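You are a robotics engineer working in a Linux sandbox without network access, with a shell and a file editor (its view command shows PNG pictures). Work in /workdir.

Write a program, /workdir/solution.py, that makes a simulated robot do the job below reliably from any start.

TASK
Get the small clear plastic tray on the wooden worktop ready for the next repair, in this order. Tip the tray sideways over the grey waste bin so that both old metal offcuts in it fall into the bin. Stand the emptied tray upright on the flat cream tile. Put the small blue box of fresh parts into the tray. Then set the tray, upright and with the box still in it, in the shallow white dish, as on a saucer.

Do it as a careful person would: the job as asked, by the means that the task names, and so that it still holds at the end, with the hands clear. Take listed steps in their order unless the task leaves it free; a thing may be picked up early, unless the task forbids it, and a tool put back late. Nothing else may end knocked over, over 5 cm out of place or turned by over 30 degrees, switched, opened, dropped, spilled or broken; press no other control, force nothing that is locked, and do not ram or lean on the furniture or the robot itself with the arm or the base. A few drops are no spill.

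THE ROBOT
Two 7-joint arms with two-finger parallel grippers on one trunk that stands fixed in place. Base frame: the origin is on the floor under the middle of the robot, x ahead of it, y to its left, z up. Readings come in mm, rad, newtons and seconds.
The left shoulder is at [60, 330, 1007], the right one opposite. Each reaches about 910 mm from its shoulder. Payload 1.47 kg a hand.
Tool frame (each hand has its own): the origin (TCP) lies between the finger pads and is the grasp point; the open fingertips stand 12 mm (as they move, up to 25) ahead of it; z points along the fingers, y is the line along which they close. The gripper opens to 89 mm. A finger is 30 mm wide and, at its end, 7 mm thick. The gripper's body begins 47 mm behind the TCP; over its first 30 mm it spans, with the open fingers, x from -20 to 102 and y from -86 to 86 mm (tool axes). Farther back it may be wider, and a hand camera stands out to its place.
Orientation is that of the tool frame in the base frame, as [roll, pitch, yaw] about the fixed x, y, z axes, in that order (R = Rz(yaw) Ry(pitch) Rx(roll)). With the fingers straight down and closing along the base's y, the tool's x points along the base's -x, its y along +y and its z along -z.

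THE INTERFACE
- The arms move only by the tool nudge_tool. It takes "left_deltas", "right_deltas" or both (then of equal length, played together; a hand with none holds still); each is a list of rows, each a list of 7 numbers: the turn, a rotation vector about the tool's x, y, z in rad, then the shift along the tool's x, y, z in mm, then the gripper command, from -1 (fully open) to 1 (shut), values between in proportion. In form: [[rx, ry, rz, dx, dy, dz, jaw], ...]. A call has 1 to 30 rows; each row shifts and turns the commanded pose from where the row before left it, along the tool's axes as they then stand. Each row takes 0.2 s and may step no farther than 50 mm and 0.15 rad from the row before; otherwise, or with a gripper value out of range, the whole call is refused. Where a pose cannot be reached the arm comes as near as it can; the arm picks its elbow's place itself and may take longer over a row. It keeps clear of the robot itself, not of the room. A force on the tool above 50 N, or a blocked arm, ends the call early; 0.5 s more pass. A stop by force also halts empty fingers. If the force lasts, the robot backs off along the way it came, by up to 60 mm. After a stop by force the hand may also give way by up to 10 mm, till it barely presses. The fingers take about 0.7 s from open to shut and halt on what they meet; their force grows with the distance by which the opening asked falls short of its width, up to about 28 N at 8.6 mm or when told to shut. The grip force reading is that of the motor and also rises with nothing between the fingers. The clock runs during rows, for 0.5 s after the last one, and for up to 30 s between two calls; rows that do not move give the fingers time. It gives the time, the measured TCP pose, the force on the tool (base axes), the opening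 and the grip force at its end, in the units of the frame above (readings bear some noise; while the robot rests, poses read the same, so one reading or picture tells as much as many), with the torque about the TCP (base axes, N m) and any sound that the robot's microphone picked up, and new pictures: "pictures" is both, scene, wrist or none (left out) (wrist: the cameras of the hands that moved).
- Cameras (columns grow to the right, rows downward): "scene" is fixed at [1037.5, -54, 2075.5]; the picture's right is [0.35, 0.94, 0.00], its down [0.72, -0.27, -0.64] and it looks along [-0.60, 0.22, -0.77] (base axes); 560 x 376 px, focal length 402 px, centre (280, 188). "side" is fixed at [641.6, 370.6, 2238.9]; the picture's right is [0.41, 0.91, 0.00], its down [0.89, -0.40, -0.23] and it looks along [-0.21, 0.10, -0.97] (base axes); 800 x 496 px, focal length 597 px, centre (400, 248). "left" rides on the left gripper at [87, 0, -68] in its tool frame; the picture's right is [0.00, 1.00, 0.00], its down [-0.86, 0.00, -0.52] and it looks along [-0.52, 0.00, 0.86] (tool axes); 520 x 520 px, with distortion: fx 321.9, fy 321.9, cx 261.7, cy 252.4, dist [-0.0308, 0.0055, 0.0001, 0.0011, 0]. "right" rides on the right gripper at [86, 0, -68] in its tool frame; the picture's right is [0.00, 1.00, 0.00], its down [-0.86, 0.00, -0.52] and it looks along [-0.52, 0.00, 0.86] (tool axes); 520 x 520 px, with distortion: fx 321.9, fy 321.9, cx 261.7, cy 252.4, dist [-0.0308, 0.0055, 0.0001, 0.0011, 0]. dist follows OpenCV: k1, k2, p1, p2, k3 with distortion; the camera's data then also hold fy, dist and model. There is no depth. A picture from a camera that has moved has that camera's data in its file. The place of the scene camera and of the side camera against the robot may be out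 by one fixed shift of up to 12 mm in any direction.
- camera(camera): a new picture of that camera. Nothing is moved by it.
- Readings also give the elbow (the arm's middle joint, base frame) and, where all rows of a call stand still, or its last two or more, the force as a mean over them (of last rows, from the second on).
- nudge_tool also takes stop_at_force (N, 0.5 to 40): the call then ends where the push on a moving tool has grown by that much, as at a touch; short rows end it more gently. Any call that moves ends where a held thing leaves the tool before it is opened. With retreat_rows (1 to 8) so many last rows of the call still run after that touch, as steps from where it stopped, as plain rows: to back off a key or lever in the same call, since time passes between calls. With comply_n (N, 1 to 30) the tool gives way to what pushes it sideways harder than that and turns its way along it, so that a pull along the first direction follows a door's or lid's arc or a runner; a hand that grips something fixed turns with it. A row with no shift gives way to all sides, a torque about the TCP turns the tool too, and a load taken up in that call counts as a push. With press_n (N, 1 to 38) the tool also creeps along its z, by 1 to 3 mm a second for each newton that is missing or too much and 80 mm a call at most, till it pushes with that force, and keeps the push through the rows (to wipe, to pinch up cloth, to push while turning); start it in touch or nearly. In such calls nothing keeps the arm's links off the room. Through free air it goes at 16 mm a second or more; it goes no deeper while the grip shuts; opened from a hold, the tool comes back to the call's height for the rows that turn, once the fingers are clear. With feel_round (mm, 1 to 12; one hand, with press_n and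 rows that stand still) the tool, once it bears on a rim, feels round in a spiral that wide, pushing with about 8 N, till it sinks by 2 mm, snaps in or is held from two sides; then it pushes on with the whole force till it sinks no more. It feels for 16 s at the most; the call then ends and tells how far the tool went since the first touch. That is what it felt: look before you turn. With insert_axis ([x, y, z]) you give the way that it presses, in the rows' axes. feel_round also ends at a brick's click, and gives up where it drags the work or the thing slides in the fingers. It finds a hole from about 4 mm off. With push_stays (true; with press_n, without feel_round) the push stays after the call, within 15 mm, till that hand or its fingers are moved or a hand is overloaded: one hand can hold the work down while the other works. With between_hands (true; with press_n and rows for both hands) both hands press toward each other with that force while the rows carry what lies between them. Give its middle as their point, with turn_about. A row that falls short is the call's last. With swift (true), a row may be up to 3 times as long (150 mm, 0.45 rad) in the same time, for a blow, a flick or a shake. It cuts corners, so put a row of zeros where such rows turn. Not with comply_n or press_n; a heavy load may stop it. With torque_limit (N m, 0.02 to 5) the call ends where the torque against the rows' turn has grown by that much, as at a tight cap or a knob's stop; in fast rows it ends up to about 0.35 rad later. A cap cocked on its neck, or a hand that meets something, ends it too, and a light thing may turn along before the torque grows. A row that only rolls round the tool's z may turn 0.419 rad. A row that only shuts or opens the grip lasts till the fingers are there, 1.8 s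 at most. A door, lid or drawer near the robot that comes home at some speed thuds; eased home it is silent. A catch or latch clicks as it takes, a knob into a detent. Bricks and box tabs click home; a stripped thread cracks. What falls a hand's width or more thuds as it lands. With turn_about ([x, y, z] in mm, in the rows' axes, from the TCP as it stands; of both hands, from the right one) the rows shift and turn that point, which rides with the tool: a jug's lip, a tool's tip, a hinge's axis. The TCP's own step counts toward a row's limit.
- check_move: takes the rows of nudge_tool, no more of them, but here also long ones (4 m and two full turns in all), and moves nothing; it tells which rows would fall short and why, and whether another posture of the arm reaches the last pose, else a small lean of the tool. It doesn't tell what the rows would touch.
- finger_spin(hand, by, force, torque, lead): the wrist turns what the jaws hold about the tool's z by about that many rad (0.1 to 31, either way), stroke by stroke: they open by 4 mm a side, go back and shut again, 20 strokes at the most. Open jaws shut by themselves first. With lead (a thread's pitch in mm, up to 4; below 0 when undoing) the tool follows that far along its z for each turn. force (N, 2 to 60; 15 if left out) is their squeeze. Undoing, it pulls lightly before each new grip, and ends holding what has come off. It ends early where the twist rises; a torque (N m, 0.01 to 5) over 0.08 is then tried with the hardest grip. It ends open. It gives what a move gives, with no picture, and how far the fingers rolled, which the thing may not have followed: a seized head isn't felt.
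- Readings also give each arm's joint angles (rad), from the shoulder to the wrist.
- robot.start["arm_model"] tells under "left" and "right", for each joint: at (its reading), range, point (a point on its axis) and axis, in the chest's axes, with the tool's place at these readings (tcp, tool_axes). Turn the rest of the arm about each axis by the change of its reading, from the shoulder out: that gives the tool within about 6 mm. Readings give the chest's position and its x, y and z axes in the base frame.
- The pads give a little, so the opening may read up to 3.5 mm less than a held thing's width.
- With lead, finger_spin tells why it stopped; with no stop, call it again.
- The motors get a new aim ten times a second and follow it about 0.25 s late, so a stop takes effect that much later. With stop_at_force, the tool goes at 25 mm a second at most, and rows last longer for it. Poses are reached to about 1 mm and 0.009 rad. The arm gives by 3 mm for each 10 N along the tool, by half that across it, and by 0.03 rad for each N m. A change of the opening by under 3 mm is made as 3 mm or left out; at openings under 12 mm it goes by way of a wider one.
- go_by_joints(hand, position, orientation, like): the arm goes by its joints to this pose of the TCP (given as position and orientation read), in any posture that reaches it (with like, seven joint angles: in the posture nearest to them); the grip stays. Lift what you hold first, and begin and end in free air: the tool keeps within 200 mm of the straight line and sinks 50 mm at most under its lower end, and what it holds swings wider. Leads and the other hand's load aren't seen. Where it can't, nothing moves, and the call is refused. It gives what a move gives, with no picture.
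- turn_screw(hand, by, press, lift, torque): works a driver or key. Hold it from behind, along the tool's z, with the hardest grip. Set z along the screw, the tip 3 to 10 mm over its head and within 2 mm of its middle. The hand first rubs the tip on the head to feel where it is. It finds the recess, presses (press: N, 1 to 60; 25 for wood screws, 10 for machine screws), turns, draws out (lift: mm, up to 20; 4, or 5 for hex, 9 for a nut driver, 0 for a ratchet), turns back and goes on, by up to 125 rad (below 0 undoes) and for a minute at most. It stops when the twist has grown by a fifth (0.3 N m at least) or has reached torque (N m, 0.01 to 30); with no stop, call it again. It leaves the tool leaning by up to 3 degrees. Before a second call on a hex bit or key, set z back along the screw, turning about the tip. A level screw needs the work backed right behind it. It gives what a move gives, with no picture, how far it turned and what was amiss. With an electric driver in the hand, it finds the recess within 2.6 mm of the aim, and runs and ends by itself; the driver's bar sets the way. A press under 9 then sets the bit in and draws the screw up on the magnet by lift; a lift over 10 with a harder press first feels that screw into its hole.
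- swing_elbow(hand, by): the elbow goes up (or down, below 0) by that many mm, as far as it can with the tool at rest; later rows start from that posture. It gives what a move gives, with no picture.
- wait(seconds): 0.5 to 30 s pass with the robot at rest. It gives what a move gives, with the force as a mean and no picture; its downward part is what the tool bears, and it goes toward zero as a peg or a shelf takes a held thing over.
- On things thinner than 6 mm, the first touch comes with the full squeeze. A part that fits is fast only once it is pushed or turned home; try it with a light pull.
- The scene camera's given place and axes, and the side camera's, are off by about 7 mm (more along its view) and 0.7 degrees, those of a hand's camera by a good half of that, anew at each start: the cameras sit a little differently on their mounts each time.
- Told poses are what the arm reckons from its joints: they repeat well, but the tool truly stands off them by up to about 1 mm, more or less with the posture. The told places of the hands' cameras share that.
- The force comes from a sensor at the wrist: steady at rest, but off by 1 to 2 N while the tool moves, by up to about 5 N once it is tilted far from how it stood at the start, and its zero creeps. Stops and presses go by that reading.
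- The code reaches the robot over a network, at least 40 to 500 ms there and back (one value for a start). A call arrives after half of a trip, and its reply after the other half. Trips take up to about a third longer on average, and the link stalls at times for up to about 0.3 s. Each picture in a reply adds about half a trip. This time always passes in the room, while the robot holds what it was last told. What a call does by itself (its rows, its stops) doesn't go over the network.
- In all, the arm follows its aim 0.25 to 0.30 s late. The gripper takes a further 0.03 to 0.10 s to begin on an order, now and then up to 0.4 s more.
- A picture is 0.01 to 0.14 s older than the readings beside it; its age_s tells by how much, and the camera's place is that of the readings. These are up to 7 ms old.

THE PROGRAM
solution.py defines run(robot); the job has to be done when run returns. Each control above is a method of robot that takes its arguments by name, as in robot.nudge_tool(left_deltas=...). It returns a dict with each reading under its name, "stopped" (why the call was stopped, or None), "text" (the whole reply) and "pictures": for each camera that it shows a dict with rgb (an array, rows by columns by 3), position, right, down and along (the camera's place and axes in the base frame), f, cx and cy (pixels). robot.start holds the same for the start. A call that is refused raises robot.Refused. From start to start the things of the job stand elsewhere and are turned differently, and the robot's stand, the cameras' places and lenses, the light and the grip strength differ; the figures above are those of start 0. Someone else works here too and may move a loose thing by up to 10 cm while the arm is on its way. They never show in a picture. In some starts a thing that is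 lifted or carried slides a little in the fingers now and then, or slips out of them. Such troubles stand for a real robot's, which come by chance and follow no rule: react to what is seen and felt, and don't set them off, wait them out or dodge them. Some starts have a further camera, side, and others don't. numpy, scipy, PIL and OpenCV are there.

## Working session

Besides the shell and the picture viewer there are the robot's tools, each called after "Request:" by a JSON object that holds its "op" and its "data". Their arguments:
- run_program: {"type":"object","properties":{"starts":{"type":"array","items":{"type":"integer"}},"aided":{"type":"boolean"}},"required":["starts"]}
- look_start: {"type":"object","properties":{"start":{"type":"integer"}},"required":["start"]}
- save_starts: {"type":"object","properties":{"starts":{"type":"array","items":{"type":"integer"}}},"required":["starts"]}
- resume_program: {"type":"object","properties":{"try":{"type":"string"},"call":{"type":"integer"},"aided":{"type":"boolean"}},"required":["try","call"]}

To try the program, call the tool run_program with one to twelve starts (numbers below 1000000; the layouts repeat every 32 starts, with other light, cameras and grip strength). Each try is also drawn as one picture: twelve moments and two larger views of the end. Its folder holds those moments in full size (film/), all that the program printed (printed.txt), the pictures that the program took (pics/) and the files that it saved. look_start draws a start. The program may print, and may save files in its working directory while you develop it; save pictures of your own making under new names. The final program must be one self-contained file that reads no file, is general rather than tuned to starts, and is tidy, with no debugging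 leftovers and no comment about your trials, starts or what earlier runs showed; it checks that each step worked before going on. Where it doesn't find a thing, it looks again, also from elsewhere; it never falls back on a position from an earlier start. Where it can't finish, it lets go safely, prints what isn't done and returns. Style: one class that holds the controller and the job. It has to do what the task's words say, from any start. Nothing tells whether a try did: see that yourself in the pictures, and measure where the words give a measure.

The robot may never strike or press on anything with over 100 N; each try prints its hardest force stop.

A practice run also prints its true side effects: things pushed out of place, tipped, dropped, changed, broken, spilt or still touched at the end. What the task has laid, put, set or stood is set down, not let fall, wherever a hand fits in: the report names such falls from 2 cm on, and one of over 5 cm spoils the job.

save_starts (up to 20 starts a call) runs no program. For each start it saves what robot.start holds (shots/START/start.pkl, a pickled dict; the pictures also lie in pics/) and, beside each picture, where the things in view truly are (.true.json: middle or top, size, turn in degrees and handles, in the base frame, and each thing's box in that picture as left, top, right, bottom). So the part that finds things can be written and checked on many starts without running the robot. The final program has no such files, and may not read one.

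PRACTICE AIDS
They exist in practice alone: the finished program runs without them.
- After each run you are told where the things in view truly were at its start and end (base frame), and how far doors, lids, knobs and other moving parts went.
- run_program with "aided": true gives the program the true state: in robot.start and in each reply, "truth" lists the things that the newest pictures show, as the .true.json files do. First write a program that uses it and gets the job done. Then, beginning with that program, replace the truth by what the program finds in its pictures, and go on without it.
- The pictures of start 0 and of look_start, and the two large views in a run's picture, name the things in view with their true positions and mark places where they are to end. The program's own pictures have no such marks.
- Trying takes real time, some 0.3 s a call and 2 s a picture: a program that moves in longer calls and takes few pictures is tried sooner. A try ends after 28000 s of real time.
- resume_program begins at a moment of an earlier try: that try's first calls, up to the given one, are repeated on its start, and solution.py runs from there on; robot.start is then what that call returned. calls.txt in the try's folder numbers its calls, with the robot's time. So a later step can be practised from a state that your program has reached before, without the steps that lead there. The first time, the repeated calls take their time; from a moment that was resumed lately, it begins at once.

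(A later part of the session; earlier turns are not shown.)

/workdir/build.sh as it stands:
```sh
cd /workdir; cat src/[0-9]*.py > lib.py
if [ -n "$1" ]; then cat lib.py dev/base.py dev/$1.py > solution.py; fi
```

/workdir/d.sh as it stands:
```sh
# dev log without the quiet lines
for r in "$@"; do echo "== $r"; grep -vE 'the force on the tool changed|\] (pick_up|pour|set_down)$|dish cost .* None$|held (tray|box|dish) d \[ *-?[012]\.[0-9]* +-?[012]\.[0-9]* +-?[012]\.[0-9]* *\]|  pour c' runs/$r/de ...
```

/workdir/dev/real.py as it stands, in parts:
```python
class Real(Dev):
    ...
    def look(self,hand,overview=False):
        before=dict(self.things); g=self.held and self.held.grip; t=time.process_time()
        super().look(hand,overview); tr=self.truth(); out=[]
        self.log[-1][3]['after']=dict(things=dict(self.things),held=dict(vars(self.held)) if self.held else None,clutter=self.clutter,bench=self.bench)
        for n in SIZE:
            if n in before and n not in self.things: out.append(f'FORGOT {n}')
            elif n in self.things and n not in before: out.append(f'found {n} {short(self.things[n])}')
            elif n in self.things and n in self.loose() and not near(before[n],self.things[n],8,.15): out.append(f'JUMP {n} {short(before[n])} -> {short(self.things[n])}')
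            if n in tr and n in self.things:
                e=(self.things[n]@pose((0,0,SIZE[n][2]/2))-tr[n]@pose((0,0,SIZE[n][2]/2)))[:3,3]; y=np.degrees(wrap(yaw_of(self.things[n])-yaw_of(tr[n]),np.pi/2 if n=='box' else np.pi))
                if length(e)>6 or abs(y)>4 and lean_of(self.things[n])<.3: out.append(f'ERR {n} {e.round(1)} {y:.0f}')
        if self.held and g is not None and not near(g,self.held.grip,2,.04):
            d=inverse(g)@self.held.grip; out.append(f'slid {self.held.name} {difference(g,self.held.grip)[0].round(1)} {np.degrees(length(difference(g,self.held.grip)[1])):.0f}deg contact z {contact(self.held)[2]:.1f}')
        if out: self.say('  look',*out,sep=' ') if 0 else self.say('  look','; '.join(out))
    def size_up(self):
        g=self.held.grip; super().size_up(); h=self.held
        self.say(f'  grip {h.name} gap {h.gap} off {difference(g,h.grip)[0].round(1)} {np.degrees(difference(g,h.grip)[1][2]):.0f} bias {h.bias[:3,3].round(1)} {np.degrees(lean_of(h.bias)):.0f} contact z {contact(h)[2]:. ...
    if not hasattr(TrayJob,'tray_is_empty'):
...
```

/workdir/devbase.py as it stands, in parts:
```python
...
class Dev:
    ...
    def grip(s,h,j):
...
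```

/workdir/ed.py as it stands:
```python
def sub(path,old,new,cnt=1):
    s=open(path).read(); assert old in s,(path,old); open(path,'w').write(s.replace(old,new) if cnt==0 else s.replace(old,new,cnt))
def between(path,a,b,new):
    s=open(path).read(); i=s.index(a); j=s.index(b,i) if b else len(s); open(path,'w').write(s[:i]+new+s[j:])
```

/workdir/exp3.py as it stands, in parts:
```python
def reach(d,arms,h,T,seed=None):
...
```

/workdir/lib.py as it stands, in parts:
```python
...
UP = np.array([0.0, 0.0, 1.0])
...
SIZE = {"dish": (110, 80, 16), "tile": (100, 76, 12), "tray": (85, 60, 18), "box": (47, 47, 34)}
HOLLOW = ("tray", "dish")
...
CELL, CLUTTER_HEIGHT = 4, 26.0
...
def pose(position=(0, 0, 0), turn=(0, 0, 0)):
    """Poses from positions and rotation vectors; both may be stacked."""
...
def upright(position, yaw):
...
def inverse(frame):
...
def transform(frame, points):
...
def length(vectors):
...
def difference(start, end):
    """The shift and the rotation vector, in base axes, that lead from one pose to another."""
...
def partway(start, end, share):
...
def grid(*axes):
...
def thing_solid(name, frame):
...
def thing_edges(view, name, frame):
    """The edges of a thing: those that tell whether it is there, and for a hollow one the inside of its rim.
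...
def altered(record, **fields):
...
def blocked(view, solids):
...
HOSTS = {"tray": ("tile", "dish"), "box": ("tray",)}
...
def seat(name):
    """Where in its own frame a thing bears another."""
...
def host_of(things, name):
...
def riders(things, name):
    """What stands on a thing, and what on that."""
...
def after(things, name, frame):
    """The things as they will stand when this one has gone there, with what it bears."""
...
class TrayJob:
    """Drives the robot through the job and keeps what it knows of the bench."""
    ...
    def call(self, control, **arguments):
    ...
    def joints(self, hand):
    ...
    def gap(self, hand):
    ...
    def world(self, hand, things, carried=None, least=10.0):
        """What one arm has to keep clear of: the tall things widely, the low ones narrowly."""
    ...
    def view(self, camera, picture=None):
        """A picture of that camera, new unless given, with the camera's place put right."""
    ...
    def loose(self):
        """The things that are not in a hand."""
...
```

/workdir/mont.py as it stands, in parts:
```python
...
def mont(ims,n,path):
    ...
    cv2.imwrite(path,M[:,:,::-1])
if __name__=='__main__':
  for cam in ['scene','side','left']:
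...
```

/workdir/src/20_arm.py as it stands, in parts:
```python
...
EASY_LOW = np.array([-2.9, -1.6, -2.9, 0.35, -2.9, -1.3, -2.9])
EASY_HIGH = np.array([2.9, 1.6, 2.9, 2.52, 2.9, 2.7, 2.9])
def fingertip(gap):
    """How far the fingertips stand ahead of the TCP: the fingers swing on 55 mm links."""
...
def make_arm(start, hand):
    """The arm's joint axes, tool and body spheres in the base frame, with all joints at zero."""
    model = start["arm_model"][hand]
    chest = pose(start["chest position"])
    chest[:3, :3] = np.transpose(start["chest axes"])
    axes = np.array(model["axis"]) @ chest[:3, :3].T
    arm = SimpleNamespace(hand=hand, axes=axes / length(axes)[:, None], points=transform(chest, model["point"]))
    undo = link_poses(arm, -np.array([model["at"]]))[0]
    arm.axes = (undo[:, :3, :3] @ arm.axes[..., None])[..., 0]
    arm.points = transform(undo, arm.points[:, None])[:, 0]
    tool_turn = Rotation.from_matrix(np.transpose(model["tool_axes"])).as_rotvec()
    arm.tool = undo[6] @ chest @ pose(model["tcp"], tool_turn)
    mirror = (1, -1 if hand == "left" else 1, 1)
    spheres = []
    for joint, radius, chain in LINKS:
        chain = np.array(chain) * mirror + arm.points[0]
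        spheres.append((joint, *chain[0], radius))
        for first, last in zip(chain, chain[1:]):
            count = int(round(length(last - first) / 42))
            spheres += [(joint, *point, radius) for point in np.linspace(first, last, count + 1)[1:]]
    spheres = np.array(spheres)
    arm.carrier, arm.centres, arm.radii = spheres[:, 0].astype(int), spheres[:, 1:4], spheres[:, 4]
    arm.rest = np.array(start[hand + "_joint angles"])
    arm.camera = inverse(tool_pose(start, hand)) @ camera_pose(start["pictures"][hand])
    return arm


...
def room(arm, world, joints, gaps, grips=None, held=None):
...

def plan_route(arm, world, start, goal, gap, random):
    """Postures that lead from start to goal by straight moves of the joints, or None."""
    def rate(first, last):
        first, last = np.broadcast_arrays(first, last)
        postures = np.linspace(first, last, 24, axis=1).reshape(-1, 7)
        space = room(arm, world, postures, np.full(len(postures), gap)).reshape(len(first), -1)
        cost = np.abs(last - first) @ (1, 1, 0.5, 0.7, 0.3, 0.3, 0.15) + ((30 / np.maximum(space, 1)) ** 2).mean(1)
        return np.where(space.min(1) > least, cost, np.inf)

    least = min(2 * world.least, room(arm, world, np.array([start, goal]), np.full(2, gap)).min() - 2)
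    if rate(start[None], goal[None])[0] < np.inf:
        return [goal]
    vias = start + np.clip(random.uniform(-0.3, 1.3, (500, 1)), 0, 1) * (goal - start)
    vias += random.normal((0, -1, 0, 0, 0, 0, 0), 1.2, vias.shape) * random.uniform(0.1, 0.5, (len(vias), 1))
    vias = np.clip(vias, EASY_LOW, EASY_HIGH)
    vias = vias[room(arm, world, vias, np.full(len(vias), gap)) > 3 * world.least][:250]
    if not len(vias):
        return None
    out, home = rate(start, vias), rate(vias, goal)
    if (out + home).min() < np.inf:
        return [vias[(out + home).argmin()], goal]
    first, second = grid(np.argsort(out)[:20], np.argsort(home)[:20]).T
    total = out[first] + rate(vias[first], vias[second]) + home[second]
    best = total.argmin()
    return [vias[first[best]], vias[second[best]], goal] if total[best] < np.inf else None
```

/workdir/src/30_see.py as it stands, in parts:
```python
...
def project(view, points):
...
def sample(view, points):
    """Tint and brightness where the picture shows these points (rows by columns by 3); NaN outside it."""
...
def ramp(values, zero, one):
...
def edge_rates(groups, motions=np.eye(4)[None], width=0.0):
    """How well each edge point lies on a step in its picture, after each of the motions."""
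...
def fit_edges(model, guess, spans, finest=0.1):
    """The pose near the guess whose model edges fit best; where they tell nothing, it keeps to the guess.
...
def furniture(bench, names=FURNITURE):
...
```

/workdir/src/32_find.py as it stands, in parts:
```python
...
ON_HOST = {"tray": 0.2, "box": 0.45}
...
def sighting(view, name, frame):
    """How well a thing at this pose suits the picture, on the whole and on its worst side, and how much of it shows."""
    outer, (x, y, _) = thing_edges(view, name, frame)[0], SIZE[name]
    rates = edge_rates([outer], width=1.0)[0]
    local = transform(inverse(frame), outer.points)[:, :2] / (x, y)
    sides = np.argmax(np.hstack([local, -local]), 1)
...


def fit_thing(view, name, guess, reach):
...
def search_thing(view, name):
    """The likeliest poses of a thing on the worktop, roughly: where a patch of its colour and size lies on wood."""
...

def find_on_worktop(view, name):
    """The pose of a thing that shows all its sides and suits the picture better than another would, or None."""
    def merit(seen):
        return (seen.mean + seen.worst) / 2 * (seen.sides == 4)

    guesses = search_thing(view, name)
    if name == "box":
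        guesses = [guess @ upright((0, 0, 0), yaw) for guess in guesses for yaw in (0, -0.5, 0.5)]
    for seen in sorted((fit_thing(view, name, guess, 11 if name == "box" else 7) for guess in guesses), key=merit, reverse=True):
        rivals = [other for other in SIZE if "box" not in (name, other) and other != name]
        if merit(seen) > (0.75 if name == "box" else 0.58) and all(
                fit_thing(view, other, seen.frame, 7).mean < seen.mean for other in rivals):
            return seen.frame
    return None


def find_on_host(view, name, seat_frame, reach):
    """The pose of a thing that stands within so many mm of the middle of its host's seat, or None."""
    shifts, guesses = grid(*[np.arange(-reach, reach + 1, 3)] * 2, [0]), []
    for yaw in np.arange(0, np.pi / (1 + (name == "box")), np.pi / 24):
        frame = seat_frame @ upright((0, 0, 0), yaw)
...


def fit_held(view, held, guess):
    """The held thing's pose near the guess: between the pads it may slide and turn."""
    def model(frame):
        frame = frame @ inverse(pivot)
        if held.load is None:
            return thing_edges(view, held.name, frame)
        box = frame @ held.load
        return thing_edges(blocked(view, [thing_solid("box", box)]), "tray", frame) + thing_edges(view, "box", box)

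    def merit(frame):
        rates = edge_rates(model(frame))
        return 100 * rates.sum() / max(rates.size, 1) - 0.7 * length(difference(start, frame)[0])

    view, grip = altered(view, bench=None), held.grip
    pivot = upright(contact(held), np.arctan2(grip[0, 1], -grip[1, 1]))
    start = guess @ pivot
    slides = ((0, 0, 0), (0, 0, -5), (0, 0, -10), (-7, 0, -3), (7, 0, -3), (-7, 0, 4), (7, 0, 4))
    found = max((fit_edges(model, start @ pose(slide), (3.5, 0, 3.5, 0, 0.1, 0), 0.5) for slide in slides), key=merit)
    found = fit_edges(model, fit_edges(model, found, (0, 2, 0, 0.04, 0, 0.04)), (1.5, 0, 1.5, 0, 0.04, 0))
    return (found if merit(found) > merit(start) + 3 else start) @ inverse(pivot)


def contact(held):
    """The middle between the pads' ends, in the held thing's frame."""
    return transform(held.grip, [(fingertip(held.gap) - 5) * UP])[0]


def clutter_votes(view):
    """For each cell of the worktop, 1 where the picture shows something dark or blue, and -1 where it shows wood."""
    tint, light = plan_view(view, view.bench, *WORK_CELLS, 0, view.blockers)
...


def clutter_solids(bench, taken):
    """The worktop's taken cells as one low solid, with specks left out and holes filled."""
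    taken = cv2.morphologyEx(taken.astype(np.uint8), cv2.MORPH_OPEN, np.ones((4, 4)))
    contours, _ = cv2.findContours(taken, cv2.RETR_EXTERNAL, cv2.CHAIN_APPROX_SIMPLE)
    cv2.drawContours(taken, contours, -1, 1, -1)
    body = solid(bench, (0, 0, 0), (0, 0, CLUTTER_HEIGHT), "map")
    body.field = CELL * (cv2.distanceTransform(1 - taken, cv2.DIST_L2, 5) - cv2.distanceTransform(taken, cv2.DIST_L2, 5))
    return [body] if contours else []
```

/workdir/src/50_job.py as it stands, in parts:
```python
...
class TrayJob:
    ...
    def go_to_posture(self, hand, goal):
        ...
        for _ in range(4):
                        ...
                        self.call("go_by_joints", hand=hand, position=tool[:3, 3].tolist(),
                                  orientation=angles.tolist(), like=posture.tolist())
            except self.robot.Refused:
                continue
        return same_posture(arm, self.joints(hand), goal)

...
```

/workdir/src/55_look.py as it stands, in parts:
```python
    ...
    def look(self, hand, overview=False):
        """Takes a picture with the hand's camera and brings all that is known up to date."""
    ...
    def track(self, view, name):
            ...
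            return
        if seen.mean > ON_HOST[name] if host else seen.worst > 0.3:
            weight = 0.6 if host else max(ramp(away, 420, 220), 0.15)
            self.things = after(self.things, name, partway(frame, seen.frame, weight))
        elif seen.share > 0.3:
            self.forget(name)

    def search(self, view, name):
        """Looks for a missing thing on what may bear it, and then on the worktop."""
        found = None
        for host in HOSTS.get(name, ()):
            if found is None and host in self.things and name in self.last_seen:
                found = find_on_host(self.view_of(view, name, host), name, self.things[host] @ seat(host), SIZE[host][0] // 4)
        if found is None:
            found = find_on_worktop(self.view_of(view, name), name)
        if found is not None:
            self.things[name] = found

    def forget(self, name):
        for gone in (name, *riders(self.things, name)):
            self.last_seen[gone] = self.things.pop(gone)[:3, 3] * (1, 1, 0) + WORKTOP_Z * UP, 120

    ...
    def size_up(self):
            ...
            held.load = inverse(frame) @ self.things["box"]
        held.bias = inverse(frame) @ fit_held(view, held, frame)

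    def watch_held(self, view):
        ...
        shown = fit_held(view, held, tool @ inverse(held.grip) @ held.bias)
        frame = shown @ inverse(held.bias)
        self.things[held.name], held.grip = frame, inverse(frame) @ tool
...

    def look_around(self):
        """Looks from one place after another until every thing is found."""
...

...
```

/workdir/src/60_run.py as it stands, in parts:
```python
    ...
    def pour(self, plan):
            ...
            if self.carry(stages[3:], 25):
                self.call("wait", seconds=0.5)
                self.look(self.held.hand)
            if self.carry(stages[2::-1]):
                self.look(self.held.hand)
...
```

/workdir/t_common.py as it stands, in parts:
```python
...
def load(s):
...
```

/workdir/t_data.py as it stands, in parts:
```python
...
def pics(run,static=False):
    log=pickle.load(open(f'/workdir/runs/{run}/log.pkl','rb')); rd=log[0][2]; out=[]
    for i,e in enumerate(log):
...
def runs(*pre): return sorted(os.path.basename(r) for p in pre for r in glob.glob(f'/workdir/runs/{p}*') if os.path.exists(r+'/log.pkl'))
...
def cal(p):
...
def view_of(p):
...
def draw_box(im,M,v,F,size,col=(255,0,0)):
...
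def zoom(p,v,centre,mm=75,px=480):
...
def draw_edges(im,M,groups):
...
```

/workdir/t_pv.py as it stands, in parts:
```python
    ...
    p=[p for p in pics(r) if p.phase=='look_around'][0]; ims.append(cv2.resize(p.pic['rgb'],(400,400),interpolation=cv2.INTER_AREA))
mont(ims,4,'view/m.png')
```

Request:
{"op": "run_program", "data": {"starts": [14,15,16,17,18,19], "aided": true}}

```text
start 14: the program ran to its end; ended at 295 s after 153 calls; force stops 0; side effects: none; picture: runs/014_start14/film.png
truly, at the start (base frame, mm): screw tray middle [653.0, -177.0, 904.0], turned -145.0 degrees; waste bin middle [539.0, 116.0, 1030.0], turned -49.0 degrees; ceramic soldering tile middle [703.0, -14.0, 901.0], turned -44.0 degrees; motors box middle [765.0, 71.0, 912.0], turned -154.0 degrees; screw tray top [653.0, -177.0, 899.0], turned -145.0 degrees; parts dish middle [868.0, -127.0, 903.0], turned 135.0 degrees
truly, at the end (base frame, mm): screw tray middle [871.0, -130.0, 908.0], turned -135.0 degrees; waste bin middle [539.0, 116.0, 1030.0], turned -49.0 degrees; ceramic soldering tile middle [703.0, -14.0, 901.0], turned -44.0 degrees; motors box middle [880.0, -138.0, 920.0], turned -135.0 degrees; screw tray top [871.0, -130.0, 903.0], turned -135.0 degrees; parts dish middle [868.0, -127.0, 903.0], turned 135.0 degrees
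truly, parts that move: cameras drawer slides from 0 (shut) to 130 (open) mm: 0 at the start, 0 to 0 on the way, 0 at the end; motors drawer slides from 0 (shut) to 130 (open) mm: 0 at the start, 0 to 0 on the way, 0 at the end; shields drawer slides from 0 (shut) to 130 (open) mm: 0 at the start, 0 to 0 on the way, 0 at the end; grey cupboard drawer slides from 0 (shut) to 475 (open) mm: 0 at the start, 0 to 0 on the way, 0 at the end; kitchen scale tare button slides from 0 (shut) to 2 (open) mm: -0 at the start, -0 to -0 on the way, -0 at the end; boards drawer slides from 0 (shut) to 130 (open) mm: 0 at the start, 0 to 0 on the way, 0 at the end; picks drawer slides from 0 (shut) to 130 (open) mm: 0 at the start, 0 to 0 on the way, 0 at the end
The job is done.

start 15: the program ran to its end; ended at 172 s after 87 calls; force stops 0; side effects: none; picture: runs/014_start15/film.png
truly, at the start (base frame, mm): screw tray middle [620.0, -101.0, 904.0], turned 97.0 degrees; waste bin middle [518.0, 67.0, 1030.0], turned 43.0 degrees; metal offcut middle [605.0, -103.0, 900.0], turned 97.0 degrees; ceramic soldering tile middle [712.0, -183.0, 901.0], turned 49.0 degrees; motors box middle [672.0, 166.0, 912.0], turned -89.0 degrees; screw tray top [620.0, -101.0, 899.0], turned 97.0 degrees; parts dish middle [833.0, -124.0, 903.0], turned 143.0 degrees
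truly, at the end (base frame, mm): screw tray middle [709.0, -182.0, 916.0], turned -11.0 degrees; waste bin middle [518.0, 67.0, 1030.0], turned 43.0 degrees; ceramic soldering tile middle [712.0, -183.0, 901.0], turned 49.0 degrees; motors box middle [698.0, 67.0, 912.0], turned -100.0 degrees; screw tray top [709.0, -182.0, 911.0], turned -11.0 degrees; parts dish middle [833.0, -124.0, 903.0], turned 143.0 degrees; masking tape middle [722.0, 269.0, 907.0], turned 45.0 degrees; kitchen scale middle [906.0, 86.0, 904.0], turned -45.0 degrees; kitchen scale tare button middle [884.0, -14.0, 914.0], slid to -0.0 (shut 0.0, open 2.0); cable box middle [795.0, 209.0, 1337.0], turned -42.0 degrees; grey cupboard drawer middle [651.0, 22.0, 780.0], slid to 0.0 (shut 0.0, open 475.0); earphone box middle [905.0, 99.0, 1342.0], turned -45.0 degrees
truly, parts that move: cameras drawer slides from 0 (shut) to 130 (open) mm: 0 at the start, 0 to 0 on the way, 0 at the end; motors drawer slides from 0 (shut) to 130 (open) mm: 0 at the start, 0 to 0 on the way, 0 at the end; boards drawer slides from 0 (shut) to 130 (open) mm: 0 at the start, 0 to 0 on the way, 0 at the end; shields drawer slides from 0 (shut) to 130 (open) mm: 0 at the start, 0 to 0 on the way, 0 at the end; kitchen scale tare button slides from 0 (shut) to 2 (open) mm: -0 at the start, -0 to -0 on the way, -0 at the end; picks drawer slides from 0 (shut) to 130 (open) mm: 0 at the start, 0 to 0 on the way, 0 at the end; grey cupboard drawer slides from 0 (shut) to 475 (open) mm: 0 at the start, 0 to 0 on the way, 0 at the end; tested drawer slides from 0 (shut) to 130 (open) mm: 0 at the start, 0 to 0 on the way, 0 at the end
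Stopped: the left arm finds no way back to its rest
Not done: put the box into the tray; set the tray in the dish

start 16: the program ran to its end; ended at 158 s after 99 calls; force stops 0; side effects: none; picture: runs/014_start16/film.png
truly, at the start (base frame, mm): screw tray middle [699.0, -83.0, 904.0], turned -11.0 degrees; waste bin middle [575.0, 110.0, 1030.0], turned -39.0 degrees; ceramic soldering tile middle [754.0, -265.0, 901.0], turned 120.0 degrees; motors box middle [767.0, 43.0, 912.0], turned 71.0 degrees; screw tray top [699.0, -83.0, 899.0], turned -11.0 degrees; parts dish middle [876.0, -129.0, 903.0], turned 59.0 degrees
truly, at the end (base frame, mm): screw tray middle [877.0, -126.0, 908.0], turned 149.0 degrees; waste bin middle [575.0, 110.0, 1030.0], turned -39.0 degrees; ceramic soldering tile middle [754.0, -265.0, 901.0], turned 120.0 degrees; motors box middle [881.0, -113.0, 920.0], turned -31.0 degrees; screw tray top [877.0, -126.0, 903.0], turned 149.0 degrees; parts dish middle [876.0, -129.0, 903.0], turned 59.0 degrees
truly, parts that move: cameras drawer slides from 0 (shut) to 130 (open) mm: 0 at the start, 0 to 0 on the way, 0 at the end; motors drawer slides from 0 (shut) to 130 (open) mm: 0 at the start, 0 to 0 on the way, 0 at the end; shields drawer slides from 0 (shut) to 130 (open) mm: 0 at the start, 0 to 0 on the way, 0 at the end; kitchen scale tare button slides from 0 (shut) to 2 (open) mm: -0 at the start, -0 to -0 on the way, -0 at the end; boards drawer slides from 0 (shut) to 130 (open) mm: 0 at the start, 0 to 0 on the way, 0 at the end; grey cupboard drawer slides from 0 (shut) to 475 (open) mm: 0 at the start, 0 to 0 on the way, 0 at the end; picks drawer slides from 0 (shut) to 130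 (open) mm: 0 at the start, 0 to 0 on the way, 0 at the end; tested drawer slides from 0 (shut) to 130 (open) mm: 0 at the start, 0 to 0 on the way, 0 at the end
The job is done.

start 17: the program ran to its end; ended at 154 s after 100 calls; force stops 0; side effects: none; picture: runs/014_start17/film.png
truly, at the start (base frame, mm): screw tray middle [607.0, -143.0, 904.0], turned 55.0 degrees; waste bin middle [537.0, 141.0, 1030.0], turned -48.0 degrees; ceramic soldering tile middle [704.0, -226.0, 901.0], turned 169.0 degrees; motors box middle [684.0, -28.0, 912.0], turned -99.0 degrees; screw tray top [607.0, -143.0, 899.0], turned 55.0 degrees; parts dish middle [773.0, -91.0, 903.0], turned -129.0 degrees
truly, at the end (base frame, mm): screw tray middle [773.0, -90.0, 908.0], turned 141.0 degrees; waste bin middle [537.0, 141.0, 1030.0], turned -48.0 degrees; ceramic soldering tile middle [704.0, -226.0, 901.0], turned 169.0 degrees; motors box middle [766.0, -95.0, 920.0], turned -40.0 degrees; screw tray top [773.0, -90.0, 903.0], turned 141.0 degrees; parts dish middle [773.0, -91.0, 903.0], turned -129.0 degrees
truly, parts that move: cameras drawer slides from 0 (shut) to 130 (open) mm: 0 at the start, 0 to 0 on the way, 0 at the end; kitchen scale tare button slides from 0 (shut) to 2 (open) mm: -0 at the start, -0 to -0 on the way, -0 at the end; motors drawer slides from 0 (shut) to 130 (open) mm: 0 at the start, 0 to 0 on the way, 0 at the end; shields drawer slides from 0 (shut) to 130 (open) mm: 0 at the start, 0 to 0 on the way, 0 at the end; boards drawer slides from 0 (shut) to 130 (open) mm: 0 at the start, 0 to 0 on the way, 0 at the end; picks drawer slides from 0 (shut) to 130 (open) mm: 0 at the start, 0 to 0 on the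 way, 0 at the end; grey cupboard drawer slides from 0 (shut) to 475 (open) mm: 0 at the start, 0 to 0 on the way, 0 at the end; tested drawer slides from 0 (shut) to 130 (open) mm: 0 at the start, 0 to 0 on the way, 0 at the end
The job is done.

start 18: the program ran to its end; ended at 184 s after 102 calls; force stops 0; side effects: none; picture: runs/014_start18/film.png
truly, at the start (base frame, mm): screw tray middle [643.0, -171.0, 904.0], turned -178.0 degrees; waste bin middle [466.0, 37.0, 1030.0], turned -52.0 degrees; ceramic soldering tile middle [714.0, -327.0, 901.0], turned 165.0 degrees; motors box middle [687.0, -78.0, 912.0], turned -96.0 degrees; screw tray top [643.0, -171.0, 899.0], turned -178.0 degrees; parts dish middle [783.0, -211.0, 903.0], turned 48.0 degrees; cable box middle [795.0, 209.0, 1337.0], turned -42.0 degrees; masking tape middle [660.0, 207.0, 907.0], turned 45.0 degrees
truly, at the end (base frame, mm): screw tray middle [778.0, -218.0, 908.0], turned -42.0 degrees; waste bin middle [466.0, 37.0, 1030.0], turned -52.0 degrees; ceramic soldering tile middle [714.0, -327.0, 901.0], turned 165.0 degrees; motors box middle [776.0, -225.0, 920.0], turned 138.0 degrees; screw tray top [778.0, -218.0, 903.0], turned -42.0 degrees; parts dish middle [782.0, -211.0, 903.0], turned 47.0 degrees; cable box middle [795.0, 209.0, 1337.0], turned -42.0 degrees; masking tape middle [660.0, 207.0, 907.0], turned 45.0 degrees
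truly, parts that move: cameras drawer slides from 0 (shut) to 130 (open) mm: 0 at the start, 0 to 0 on the way, 0 at the end; kitchen scale tare button slides from 0 (shut) to 2 (open) mm: -0 at the start, -0 to -0 on the way, -0 at the end; motors drawer slides from 0 (shut) to 130 (open) mm: 0 at the start, 0 to 0 on the way, 0 at the end; shields drawer slides from 0 (shut) to 130 (open) mm: 0 at the start, 0 to 0 on the way, 0 at the end; grey cupboard drawer slides from 0 (shut) to 475 (open) mm: 0 at the start, 0 to 0 on the way, 0 at the end; boards drawer slides from 0 (shut) to 130 (open) mm: 0 at the start, 0 to 0 on the way, 0 at the end; picks drawer slides from 0 (shut) to 130 (open) mm: 0 at the start, 0 to 0 on the way, 0 at the end; tested drawer slides from 0 (shut) to 130 (open) mm: 0 at the start, 0 to 0 on the way, 0 at the end
The job is done.

start 19: the program ran to its end; ended at 162 s after 102 calls; force stops 0; side effects: none; picture: runs/014_start19/film.png
truly, at the start (base frame, mm): screw tray middle [636.0, -142.0, 904.0], turned -70.0 degrees; waste bin middle [547.0, 78.0, 1030.0], turned 29.0 degrees; metal offcut middle [650.0, -137.0, 900.0], turned -70.0 degrees; metal offcut middle [622.0, -147.0, 900.0], turned -70.0 degrees; ceramic soldering tile middle [751.0, -249.0, 901.0], turned 31.0 degrees; motors box middle [704.0, -28.0, 912.0], turned -43.0 degrees; screw tray top [636.0, -142.0, 899.0], turned -70.0 degrees; parts dish middle [832.0, -74.0, 903.0], turned 137.0 degrees
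truly, at the end (base frame, mm): screw tray middle [825.0, -69.0, 908.0], turned 47.0 degrees; waste bin middle [547.0, 78.0, 1030.0], turned 29.0 degrees; ceramic soldering tile middle [751.0, -249.0, 901.0], turned 31.0 degrees; motors box middle [822.0, -64.0, 920.0], turned 45.0 degrees; screw tray top [825.0, -69.0, 903.0], turned 47.0 degrees; parts dish middle [832.0, -75.0, 903.0], turned 137.0 degrees
truly, parts that move: cameras drawer slides from 0 (shut) to 130 (open) mm: 0 at the start, 0 to 0 on the way, 0 at the end; motors drawer slides from 0 (shut) to 130 (open) mm: 0 at the start, 0 to 0 on the way, 0 at the end; kitchen scale tare button slides from 0 (shut) to 2 (open) mm: -0 at the start, -0 to -0 on the way, -0 at the end; shields drawer slides from 0 (shut) to 130 (open) mm: 0 at the start, 0 to 0 on the way, 0 at the end; boards drawer slides from 0 (shut) to 130 (open) mm: 0 at the start, 0 to 0 on the way, 0 at the end; grey cupboard drawer slides from 0 (shut) to 475 (open) mm: 0 at the start, 0 to 0 on the way, 0 at the end; picks drawer slides from 0 (shut) to 130 (open) mm: 0 at the start, 0 to 0 on the way, 0 at the end; tested drawer slides from 0 (shut) to 130 (open) mm: 0 at the start, 0 to 0 on the way, 0 at the end
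The job is done.
```

```bash
cd /workdir; sh d.sh 014_start14 014_start15 014_start18 014_start19 | grep -v heard | sed -E 's/found ([a-z]+) \[[^]]*\] y-?[0-9]+/+\1/g' | cut -c1-170
```

```text
== 014_start14
[7]   look +tile; +tray; +box
[55]   look +dish
[55] PLAN tray->tile r w 3 l 40 s -0 c 5.2 4s
[65]   grip tray gap 2.9 off [ 0.7  0.8 -0.3] 0 bias [ 0. -0.  0.] 0 contact z 18.7
[75]   look slid tray [ 0.4 -1.8  2.6] 0deg contact z 22.2
[77]   look slid tray [-0.8  2.4 -3.9] 1deg contact z 18.2
[89] PLAN box->tray r w47 l 40 s 23 c 4.6 1s
[95]   look FORGOT box
[97]   look +box
[97] PLAN box->tray r w47 l 40 s  0 c 0.8 1s
[107]   grip box gap 46.8 off [-0.3  0.2  0.9] 0 bias [ 0.2  0.4 -1.5] 1 contact z 31.3
[109]   look slid box [ 1.2 -0.3  4. ] 1deg contact z 35.2
[124] PLAN tray->dish r w 3 l 40 s -0 c 4.5 1s
[133]   grip tray gap 2.9 off [-0.3 -0.2 -0.6] -0 bias [-0.7 -0.2 -1.6] 1 contact z 18.4
[137]   look slid tray [0.1 0.8 2.5] 1deg contact z 21.1
[147]   SLID tray [-2.  -0.3  2.4] in thing [ 0.3 -0.1 -3.2] t283.8 since grip 23.1 z935 n2
[153] END [] 294.7
== 014_start15
[5]   look +dish; +tile; +tray; +box
[5] PLAN tray->tile r w 3 l 60 s  0 c 5.5 6s
[9]   look FORGOT box
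[15]   grip tray gap 2.8 off [ 0.2  0.4 -0.8] 1 bias [-0.  0.  0.] 0 contact z 20.3
[25]   look slid tray [0.2 0.9 5. ] 1deg contact z 25.2
[27]   look slid tray [-0.1 -1.  -4.8] 1deg contact z 20.3
[33]   look +box; ERR box [  38.8 -343.5   57.2] -12
[40]   look FORGOT box
[55]   look +box
[55] PLAN box->None l w47 l 50 s -0 c 4.1 34s
[72]   grip box gap 46.9 off [-0.6 -0.7 -0.2] -0 bias [-0.1 -0.9 -2.2] 1 contact z 31.5
[78]   look slid box [0.5 1.4 1.6] 1deg contact z 32.9
[80]   look slid box [-1.  -2.1 -1.3] 2deg contact z 31.1
[87] PLAN box->tray r w47 l 60 s 11 c 3.3 2s
[87] END ['put the box into the tray', 'set the tray in the dish'] 171.7
== 014_start18
[6]   look +dish; +tile; +tray; +box
[6] PLAN tray->tile r w60 l 30 s  0 c 3.2 4s
[17]   grip tray gap 60.1 off [-0.1  0.6  0.1] 1 bias [ 0.1 -0.1 -0.6] 1 contact z 13.9
[22]   SLID tray [-3.1 -0.9  7.5] in thing [ 1.2  0.9 -8. ] t46.9 since grip 9.5 z1241 n9
[23]   look slid tray [-2.2  0.2  7.5] 3deg contact z 23.1
[27]   look ERR tray [-0.6 -5.7 -4.1] -21; slid tray [ 4.9 -0.2 -6.6] 1deg contact z 16.3
[29]   look slid tray [-4.   0.   6.3] 1deg contact z 22.8
[41] PLAN box->tray r w47 l 40 s  0 c 1.0 2s
[53]   grip box gap 47.3 off [-1.   0.3  0.1] 1 bias [ 0.2  0.2 -4.2] 2 contact z 30.6
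[70] PLAN tray->dish r w 3 l 40 s  0 c 5.1 1s
[82]   grip tray gap 2.9 off [ 0.9  0.5 -0.3] 1 bias [ 0. -0.  0.] 0 contact z 18.7
[86]   look ERR tray [ 1.6  1.8 -6.7] -0; ERR box [ 0.5 -2.5 -6.8] -1; slid tray [ 1.6 -3.3  5.2] 5deg contact z 25.7
[88]   look ERR tray [ 0.8  1.1 -9.4] -1; ERR box [-3.9 -2.6 -9. ] -3; slid tray [ 1.8 -1.8  3.4] 4deg contact z 30.0
[90]   look ERR tray [ 2.3  0.4 -7.6] -1; ERR box [-3.1 -2.4 -7.4] -3
[94]   SLID tray [-3.9 -0.1  4.7] in thing [-0.5  0.7 -6. ] t170.2 since grip 19.2 z939 n2
[102] END [] 184.1
== 014_start19
[5]   look +dish; +tile; +tray; +box
[5] PLAN tray->tile r w60 l 30 s  0 c 2.8 6s
[17]   grip tray gap 59.9 off [-0.  -1.1  1.1] 0 bias [0. 0. 0.] 0 contact z 14.9
[27]   look slid tray [-2.9  0.2 -5.6] 2deg contact z 11.1
[29]   look slid tray [ 3.2 -0.3  5.4] 2deg contact z 16.2
[42] PLAN box->tray r w47 l 70 s  0 c 5.0 2s
[54]   grip box gap 45.2 off [1.  0.3 0. ] -0 bias [-0.2  0.3 -2.1] 1 contact z 32.8
[68] PLAN tray->dish r w 3 l 40 s -0 c 4.9 0s
[82]   grip tray gap 2.9 off [ 0.2 -0.   0.3] 0 bias [0. 0. 0.] 0 contact z 19.3
[86]   look ERR box [-2.5  2.7 -5.2] 1; slid tray [0.5 5.  4.9] 9deg contact z 27.3
[94]   SLID tray [-2.  -1.   3.4] in thing [ 0.9 -1.2 -3.8] t148.8 since grip 16.8 z937 n2
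[102] END [] 161.5
```

```bash
cd /workdir; export OMP_NUM_THREADS=1 OPENBLAS_NUM_THREADS=1
cat > t_look.py <<'E'
# t_look.py RUN:CALL[:name[:mm]] ...  pictures with what the program knew after the look
from t_data import *
from mont import mont
def state(run,i):
    log=pickle.load(open(f'/workdir/runs/{run}/log.pkl','rb')); p=[p for p in pics(run) if p.i==i][0]
    p.after=log[i][3].get('after') or dict(things=log[i+1][3]['things'],held=log[i+1][3]['held'],clutter=[],bench=p.bench); return p
def job_at(p,after=False):
    j=TrayJob(SimpleNamespace(start=p.start)); j.reading=p.reading; j.bench=p.after['bench']; j.things=dict(p.after['things'] if after else p.things)
    h=p.after['held'] if after else (p.held and vars(p.held)); j.held=h and SimpleNamespace(**h); j.camera_shifts[p.hand]=cal(p); j.clutter=p.after['clutter']
    v=j.view(p.hand,p.pic); return j,v,blocked(v,furniture(j.bench,('cabinet','handles','shelf')))
if __name__=='__main__':
    ims=[]; px=440
    for a in sys.argv[1:]:
        a=a.split(':'); run=a[0].replace('_','_start'); p=state(run,int(a[1])); j,v0,v=job_at(p,True)
        T={**p.things,**j.things}
        if len(a)>2:
            F=T.get(a[2]); F=p.true[a[2]].frame if F is None else F
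            im,M=zoom(p,v,F[:3,3]+9*UP,float(a[3]) if len(a)>3 else 75,px)
        else: M=np.array([[px/520,0,0],[0,px/520,0]]); im=cv2.resize(p.pic['rgb'],(px,px),interpolation=cv2.INTER_AREA)
        for n,F in T.items():
            if n=='bin': continue
            if len(a)>2 and n==a[2] or n not in j.loose():
                if n in j.loose(): draw_edges(im,M,thing_edges(j.view_of(v,n,host_of(T,n)),n,F))
                else: draw_edges(im,M,thing_edges(blocked(altered(v0,bench=None),[thing_solid('box',T['box'])] if n=='tray' and j.held.load is not None else []),n,F@(j.held.bias if n==j.held.name else np.eye(4))))
            elif (inverse(v.camera)@F)[2,3]>60: draw_box(im,M,v,F,SIZE[n],(255,0,255) if n in j.things else (255,0,0))
        for c in j.clutter:
            ij=np.argwhere(np.abs(c.field-2)<3); P=transform(j.bench,np.column_stack([ij*CELL,0*ij[:,0]]))
            for q in (project(v,P)@M[:,:2].T+M[:,2]).round().astype(int).tolist(): cv2.circle(im,q,0,(0,255,255),-1)
        cv2.putText(im,':'.join(a),(3,15),0,.5,(255,0,255),1); ims.append(im)
    mont(ims,min(len(ims),4),'view/m.png')
E
python t_look.py 014_14:7 014_14:7:dish:100 014_15:9 014_15:33 014_18:82:tray 014_18:88:tray 014_19:86:tray 014_18:27:tray
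```

```text
(no output)
```

View /workdir/view/m.png

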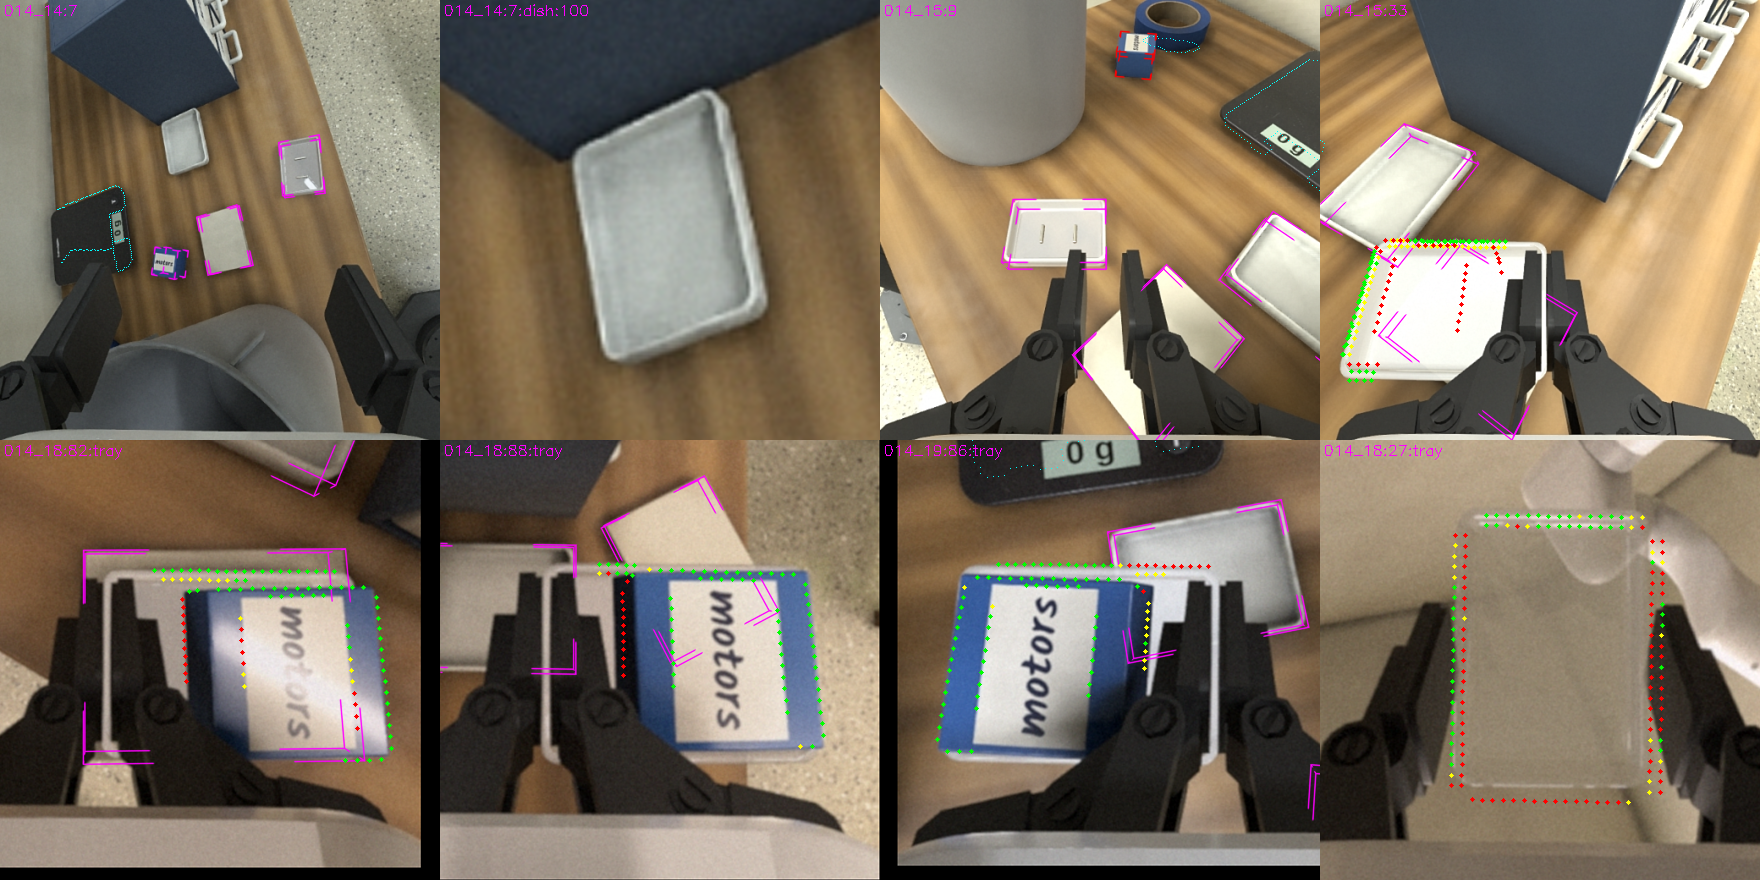

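```bash
cd /workdir; export OMP_NUM_THREADS=1 OPENBLAS_NUM_THREADS=1
python - <<'E'
from ed import *
f='src/32_find.py'
sub(f,'''    local = transform(inverse(frame), outer.points)''','''    if name == "box" and len(rates):
        rates = rates * ramp((sample(view, (outer.points - 2 * outer.normals)[None])[0, :, 0] < -0.85).mean(), 0.1, 0.3)
    local = transform(inverse(frame), outer.points)''')
between(f,'def find_on_worktop','def find_on_host','''def find_on_worktop(view, name):
    """The pose of a thing that shows three sides or more and suits the picture better than another would, or None."""
    def merit(seen):
        return (seen.mean + seen.worst) / 2 - {4: 0, 3: 0.15}.get(seen.sides, 1)

    def suits(seen):
        return seen.mean + (seen.name in HOLLOW) * 0.3 * (edge_rates(thing_edges(view, seen.name, seen.frame)[1:]).sum() / 50 - 0.5)

    guesses = search_thing(view, name)
    if name == "box":
        guesses = [guess @ upright((0, 0, 0), yaw) for guess in guesses for yaw in (0, -0.5, 0.5)]
    for seen in sorted((fit_thing(view, name, guess, 11 if name == "box" else 7) for guess in guesses), key=merit, reverse=True):
        rivals = [other for other in SIZE if "box" not in (name, other) and other != name]
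        if merit(seen) > (0.75 if name == "box" else 0.58) and all(
                fit_thing(view, other, seen.frame, 7).mean < seen.mean - 0.1 * (4 - seen.sides) for other in rivals):
            return seen.frame
    return None


''')
between(f,'    def suits(seen)','    guesses = search_thing(view, name)\n    if name == "box"','')
between(f,'def fit_held','def contact','''def fit_held(view, held, guess):
    """The held thing's pose near the guess, and that of its load in it: between the pads it may slide and turn."""
    def model(frame, load):
        if load is None:
            return thing_edges(view, held.name, frame)
        box = frame @ load
        return thing_edges(blocked(view, [thing_solid("box", box)]), "tray", frame) + thing_edges(view, "box", box)

    def fit(frame, load, reach, finest):
        spans = (reach, 0, reach, 0, reach / 35, 0)
        return fit_edges(lambda pads: model(pads @ inverse(pivot), load), frame @ pivot, spans, finest) @ inverse(pivot)

    def judged(frame, load):
        if load is not None:
            load = inverse(frame) @ fit_thing(view, "box", frame @ load, 6).frame
        rates = edge_rates(model(frame, load))
        slide = length(difference(guess @ pivot, frame @ pivot)[0])
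        return SimpleNamespace(frame=frame, load=load, merit=100 * rates.sum() / max(rates.size, 1) - 0.7 * slide)

    view = altered(view, bench=None)
    pivot = upright(transform(held.grip, [(fingertip(held.gap) - 5) * UP])[0], np.arctan2(held.grip[0, 1], -held.grip[1, 1]))
    slides = pose([(0, 0, 0), (0, 0, -5), (0, 0, -10), (-7, 0, -3), (7, 0, -3), (-7, 0, 4), (7, 0, 4)])
    tries = [judged(fit(guess @ pivot @ slide @ inverse(pivot), held.load, 3.5, 0.5), held.load) for slide in slides]
    slid, still = max(tries, key=lambda fitted: fitted.merit), judged(guess, held.load)
    slid = judged(fit(slid.frame, slid.load, 1.5, 0.1), slid.load)
    return slid if slid.merit > still.merit + 3 else still


''')
between(f,'def contact','def clutter_votes','''def grip_depth(held):
    """How far below the held thing's top the pads reach."""
    return SIZE[held.name][2] - transform(held.grip, grid((-15, 15), [0], [fingertip(held.gap)]))[:, 2].min()


''')
sub(f,'''    cv2.drawContours(taken, contours, -1, 1, -1)
''','''    for contour in contours:
        cv2.fillConvexPoly(taken, cv2.convexHull(contour), 1)
''')
sub(f,'with specks left out and holes filled','with specks left out and notches filled')
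f='src/55_look.py'
sub(f,"inverse(frame) @ fit_held(view, held, frame)","inverse(frame) @ fit_held(view, held, frame).frame")
between(f,"        frame = shown @ inverse(held.bias)","    def look_around",'''        frame = shown.frame @ inverse(held.bias)
        self.things[held.name], held.grip, held.load = frame, inverse(frame) @ tool, shown.load
        if held.load is not None:
            self.things["box"] = frame @ held.load

''')
between(f,"        if seen.mean > ON_HOST[name] if host","    def forget",'''        if seen.mean > ON_HOST[name] if host else seen.worst > 0.3:
            weight = 0.6 if host else max(ramp(away, 420, 220), 0.15)
            self.things = after(self.things, name, partway(frame, seen.frame, weight))
        elif seen.share > 0.3 and (host or seen.mean < 0.45):
            self.forget(name)
        elif not riders(self.things, name):
            self.search(view, name)

    def search(self, view, name):
        """Looks for a thing on what may bear it, and then on the worktop."""
        found = None
        for host in HOSTS.get(name, ()):
            if found is None and host in self.things and host in self.loose() and name in self.last_seen:
                found = find_on_host(self.view_of(view, name, host), name, self.things[host] @ seat(host), SIZE[host][0] // 4)
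        if found is None:
            found = find_on_worktop(self.view_of(view, name), name)
        if found is not None:
            self.things[name] = found

''')
sub('src/60_run.py','''                self.call("wait", seconds=0.5)
                self.look(self.held.hand)
''','''                self.call("wait", seconds=0.5)
''')
f='src/20_arm.py'
between(f,'def plan_route',None,'''def plan_route(arm, world, start, goal, gap, random):
    """Postures that lead from start to goal by straight moves of the joints, or None.

    Free routes are grown from both ends toward random postures until two of them meet.
    """
    def effort(first, last):
        return np.abs(last - first) @ (1, 1, 0.5, 0.7, 0.3, 0.3, 0.15)

    def clearance(postures):
        return room(arm, world, postures, np.full(len(postures), gap))

    def extend(routes):
        ends = np.array([postures[-1] for _, postures in routes])
        nearest = effort(ends, vias[:, None]).argmin(1)
        space = clearance(np.linspace(ends[nearest], vias, 24, axis=1).reshape(-1, 7)).reshape(len(vias), -1)
        costs = effort(ends[nearest], vias) + ((30 / np.maximum(space, 1)) ** 2).mean(1) + np.where(space.min(1) > least, 0, np.inf)
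        return [(routes[index][0] + cost, routes[index][1] + [via]) for index, cost, via in zip(nearest, costs, vias)]

    least = min(2 * world.least, clearance(np.array([start, goal])).min() - 2)
    outward, homeward, vias = [(0, [start])], [(0, [goal])], goal[None]
    for _ in range(8):
        out, home = extend(outward), extend(homeward)
        best = np.argmin([first[0] + second[0] for first, second in zip(out, home)])
        if out[best][0] + home[best][0] < np.inf:
            return out[best][1][1:] + home[best][1][-2::-1]
        outward, homeward = ([route for route in routes if route[0] < np.inf] for routes in (outward + out, homeward + home))
        between = start + np.clip(random.uniform(-0.3, 1.3, (300, 1)), 0, 1) * (goal - start)
        beside = [random.choice([postures[-1] for _, postures in routes], 100) for routes in (outward, homeward)]
        vias = np.concatenate([between, *beside])
        vias += random.normal((0, -1, 0, 0, 0, 0, 0), 1.2, vias.shape) * random.uniform(0.05, 0.5, (len(vias), 1))
        vias = random.permutation(np.clip(vias, EASY_LOW, EASY_HIGH))
        vias = np.vstack([goal, vias[clearance(vias) > least + world.least][:250]])
    return None
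''')
sub('dev/real.py',"contact z {contact(self.held)[2]:.1f}","depth {grip_depth(self.held):.1f}")
sub('dev/real.py',"contact z {contact(h)[2]:.1f}","depth {grip_depth(h):.1f}")
E
sh build.sh real; cat t_search.py | head -30
cat > /tmp/r.py <<'E'
import sys; sys.path.insert(0,'/workdir')
from t_look import *
p=state('014_start15',87); j,_,_=job_at(p,True); arm=j.arms['left']; w=j.world('left',j.things)
print(j.joints('left'),arm.rest,room(arm,w,np.array([j.joints('left'),arm.rest]),np.full(2,j.gap('left'))))
for k in range(4):
    t=time.time(); r=plan_route(arm,w,j.joints('left'),arm.rest,j.gap('left'),j.random); print(r and len(r),f'{time.time()-t:.1f}')
E
python /tmp/r.py
```

```text
from t_data import *
from multiprocessing import Pool
def one(r):
    rows=[]
    for k,p in enumerate(pics(r)):
        if not(p.phase in('look_around','after') or k%4==0): continue
        T,allT=scene_of(p); carried=() if not p.held else (p.held.name,'box') if p.held.load is not None else (p.held.name,)
        v=full_view(p,None,{n:f for n,f in allT.items() if n in carried or n=='bin'}); eye=v.camera[:3,3]
        for n in SIZE:
            if n in carried: continue
            t=time.time(); f=find_on_worktop(v,n); t=time.time()-t
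            here=n in T and abs(T[n][2,3]-895)<1
            s=fit_thing(v,n,T[n],6) if here else None
            if f is not None:
                right=here and length(f[:3,3]-T[n][:3,3])<10 and abs(wrap(yaw_of(f)-yaw_of(T[n]),np.pi/(2 if n=='box' else 1)))<.1
                rows.append(dict(r=r,i=p.i,n=n,kind='right' if right else 'wrong',here=here,frame=f,t=t,d=length(f[:3,3]-eye)))
            elif here and s.sides==4: rows.append(dict(r=r,i=p.i,n=n,kind='miss',here=any(lies_in(allT,m,n) for m in SIZE if m!=n),frame=s.frame,t=t,d=length(s.frame[:3,3]-eye),mean=s.mean,worst=s.worst))
    return rows
if __name__=='__main__':
    import collections
    rows=sum(Pool(2).map(one,runs('013','012_start1','012_start4','012_start8','009_start3')),[]); pickle.dump(rows,open('rows3.pkl','wb'))
    print('time',np.mean([w['t'] for w in rows]),sorted(collections.Counter((w['n'],w['kind'],bool(w['here'])) for w in rows).items()))
    for w in rows:
        if w['kind']=='wrong' and (w['here'] or w['n']!='box') or w['kind']=='miss' and not w['here']: print({k:round(float(x),2) if isinstance(x,float) or isinstance(x,np.floating) else x for k,x in w.items() if k not in('frame','t')})
[-0.24  1.04  0.85  0.58  0.11  1.63 -1.48] [ 1.56 -0.92 -0.57  1.69 -0.56  2.2  -2.3 ] [23.31 94.13]
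5 1.2
7 0.9
None 1.6
None 1.5
```

```bash
cd /workdir; export OMP_NUM_THREADS=1 OPENBLAS_NUM_THREADS=1
python - <<'E'
from ed import *
f='src/20_arm.py'
sub(f,"    for _ in range(8):\n        out, home","    for _ in range(14):\n        out, home")
sub(f,"""        vias = random.permutation(np.clip(vias, EASY_LOW, EASY_HIGH))
""","""        vias = np.vstack([arm.visited[-60:], random.permutation(np.clip(vias, EASY_LOW, EASY_HIGH))])
""")
sub(f,"toward random postures until","toward earlier and random postures until")
sub(f,"""    arm.camera = inverse(""","""    arm.visited = [arm.rest]
    arm.camera = inverse(""")
sub('src/50_job.py',"""orientation=angles.tolist(), like=posture.tolist())
""","""orientation=angles.tolist(), like=posture.tolist())
                        arm.visited.append(posture)
""")
sub('t_search.py',"runs('013','012_start1','012_start4','012_start8','009_start3')","runs('013','012_start4','012_start8','009_start3','014_start14')")
E
sh build.sh real; python t_search.py | cut -c1-420
```

```text
time 0.28581549571110654 [(('box', 'right', True), 53), (('box', 'wrong', False), 5), (('box', 'wrong', True), 3), (('dish', 'right', True), 99), (('tile', 'miss', True), 8), (('tile', 'right', True), 59), (('tray', 'right', True), 19), (('tray', 'wrong', False), 1)]
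{'r': '013_start10', 'i': 53, 'n': 'tray', 'kind': 'wrong', 'here': np.False_, 'd': 296.17}
{'r': '013_start11', 'i': 41, 'n': 'box', 'kind': 'wrong', 'here': np.True_, 'd': 435.6}
{'r': '014_start14', 'i': 55, 'n': 'box', 'kind': 'wrong', 'here': np.True_, 'd': 659.22}
{'r': '014_start14', 'i': 77, 'n': 'box', 'kind': 'wrong', 'here': np.True_, 'd': 458.56}
```

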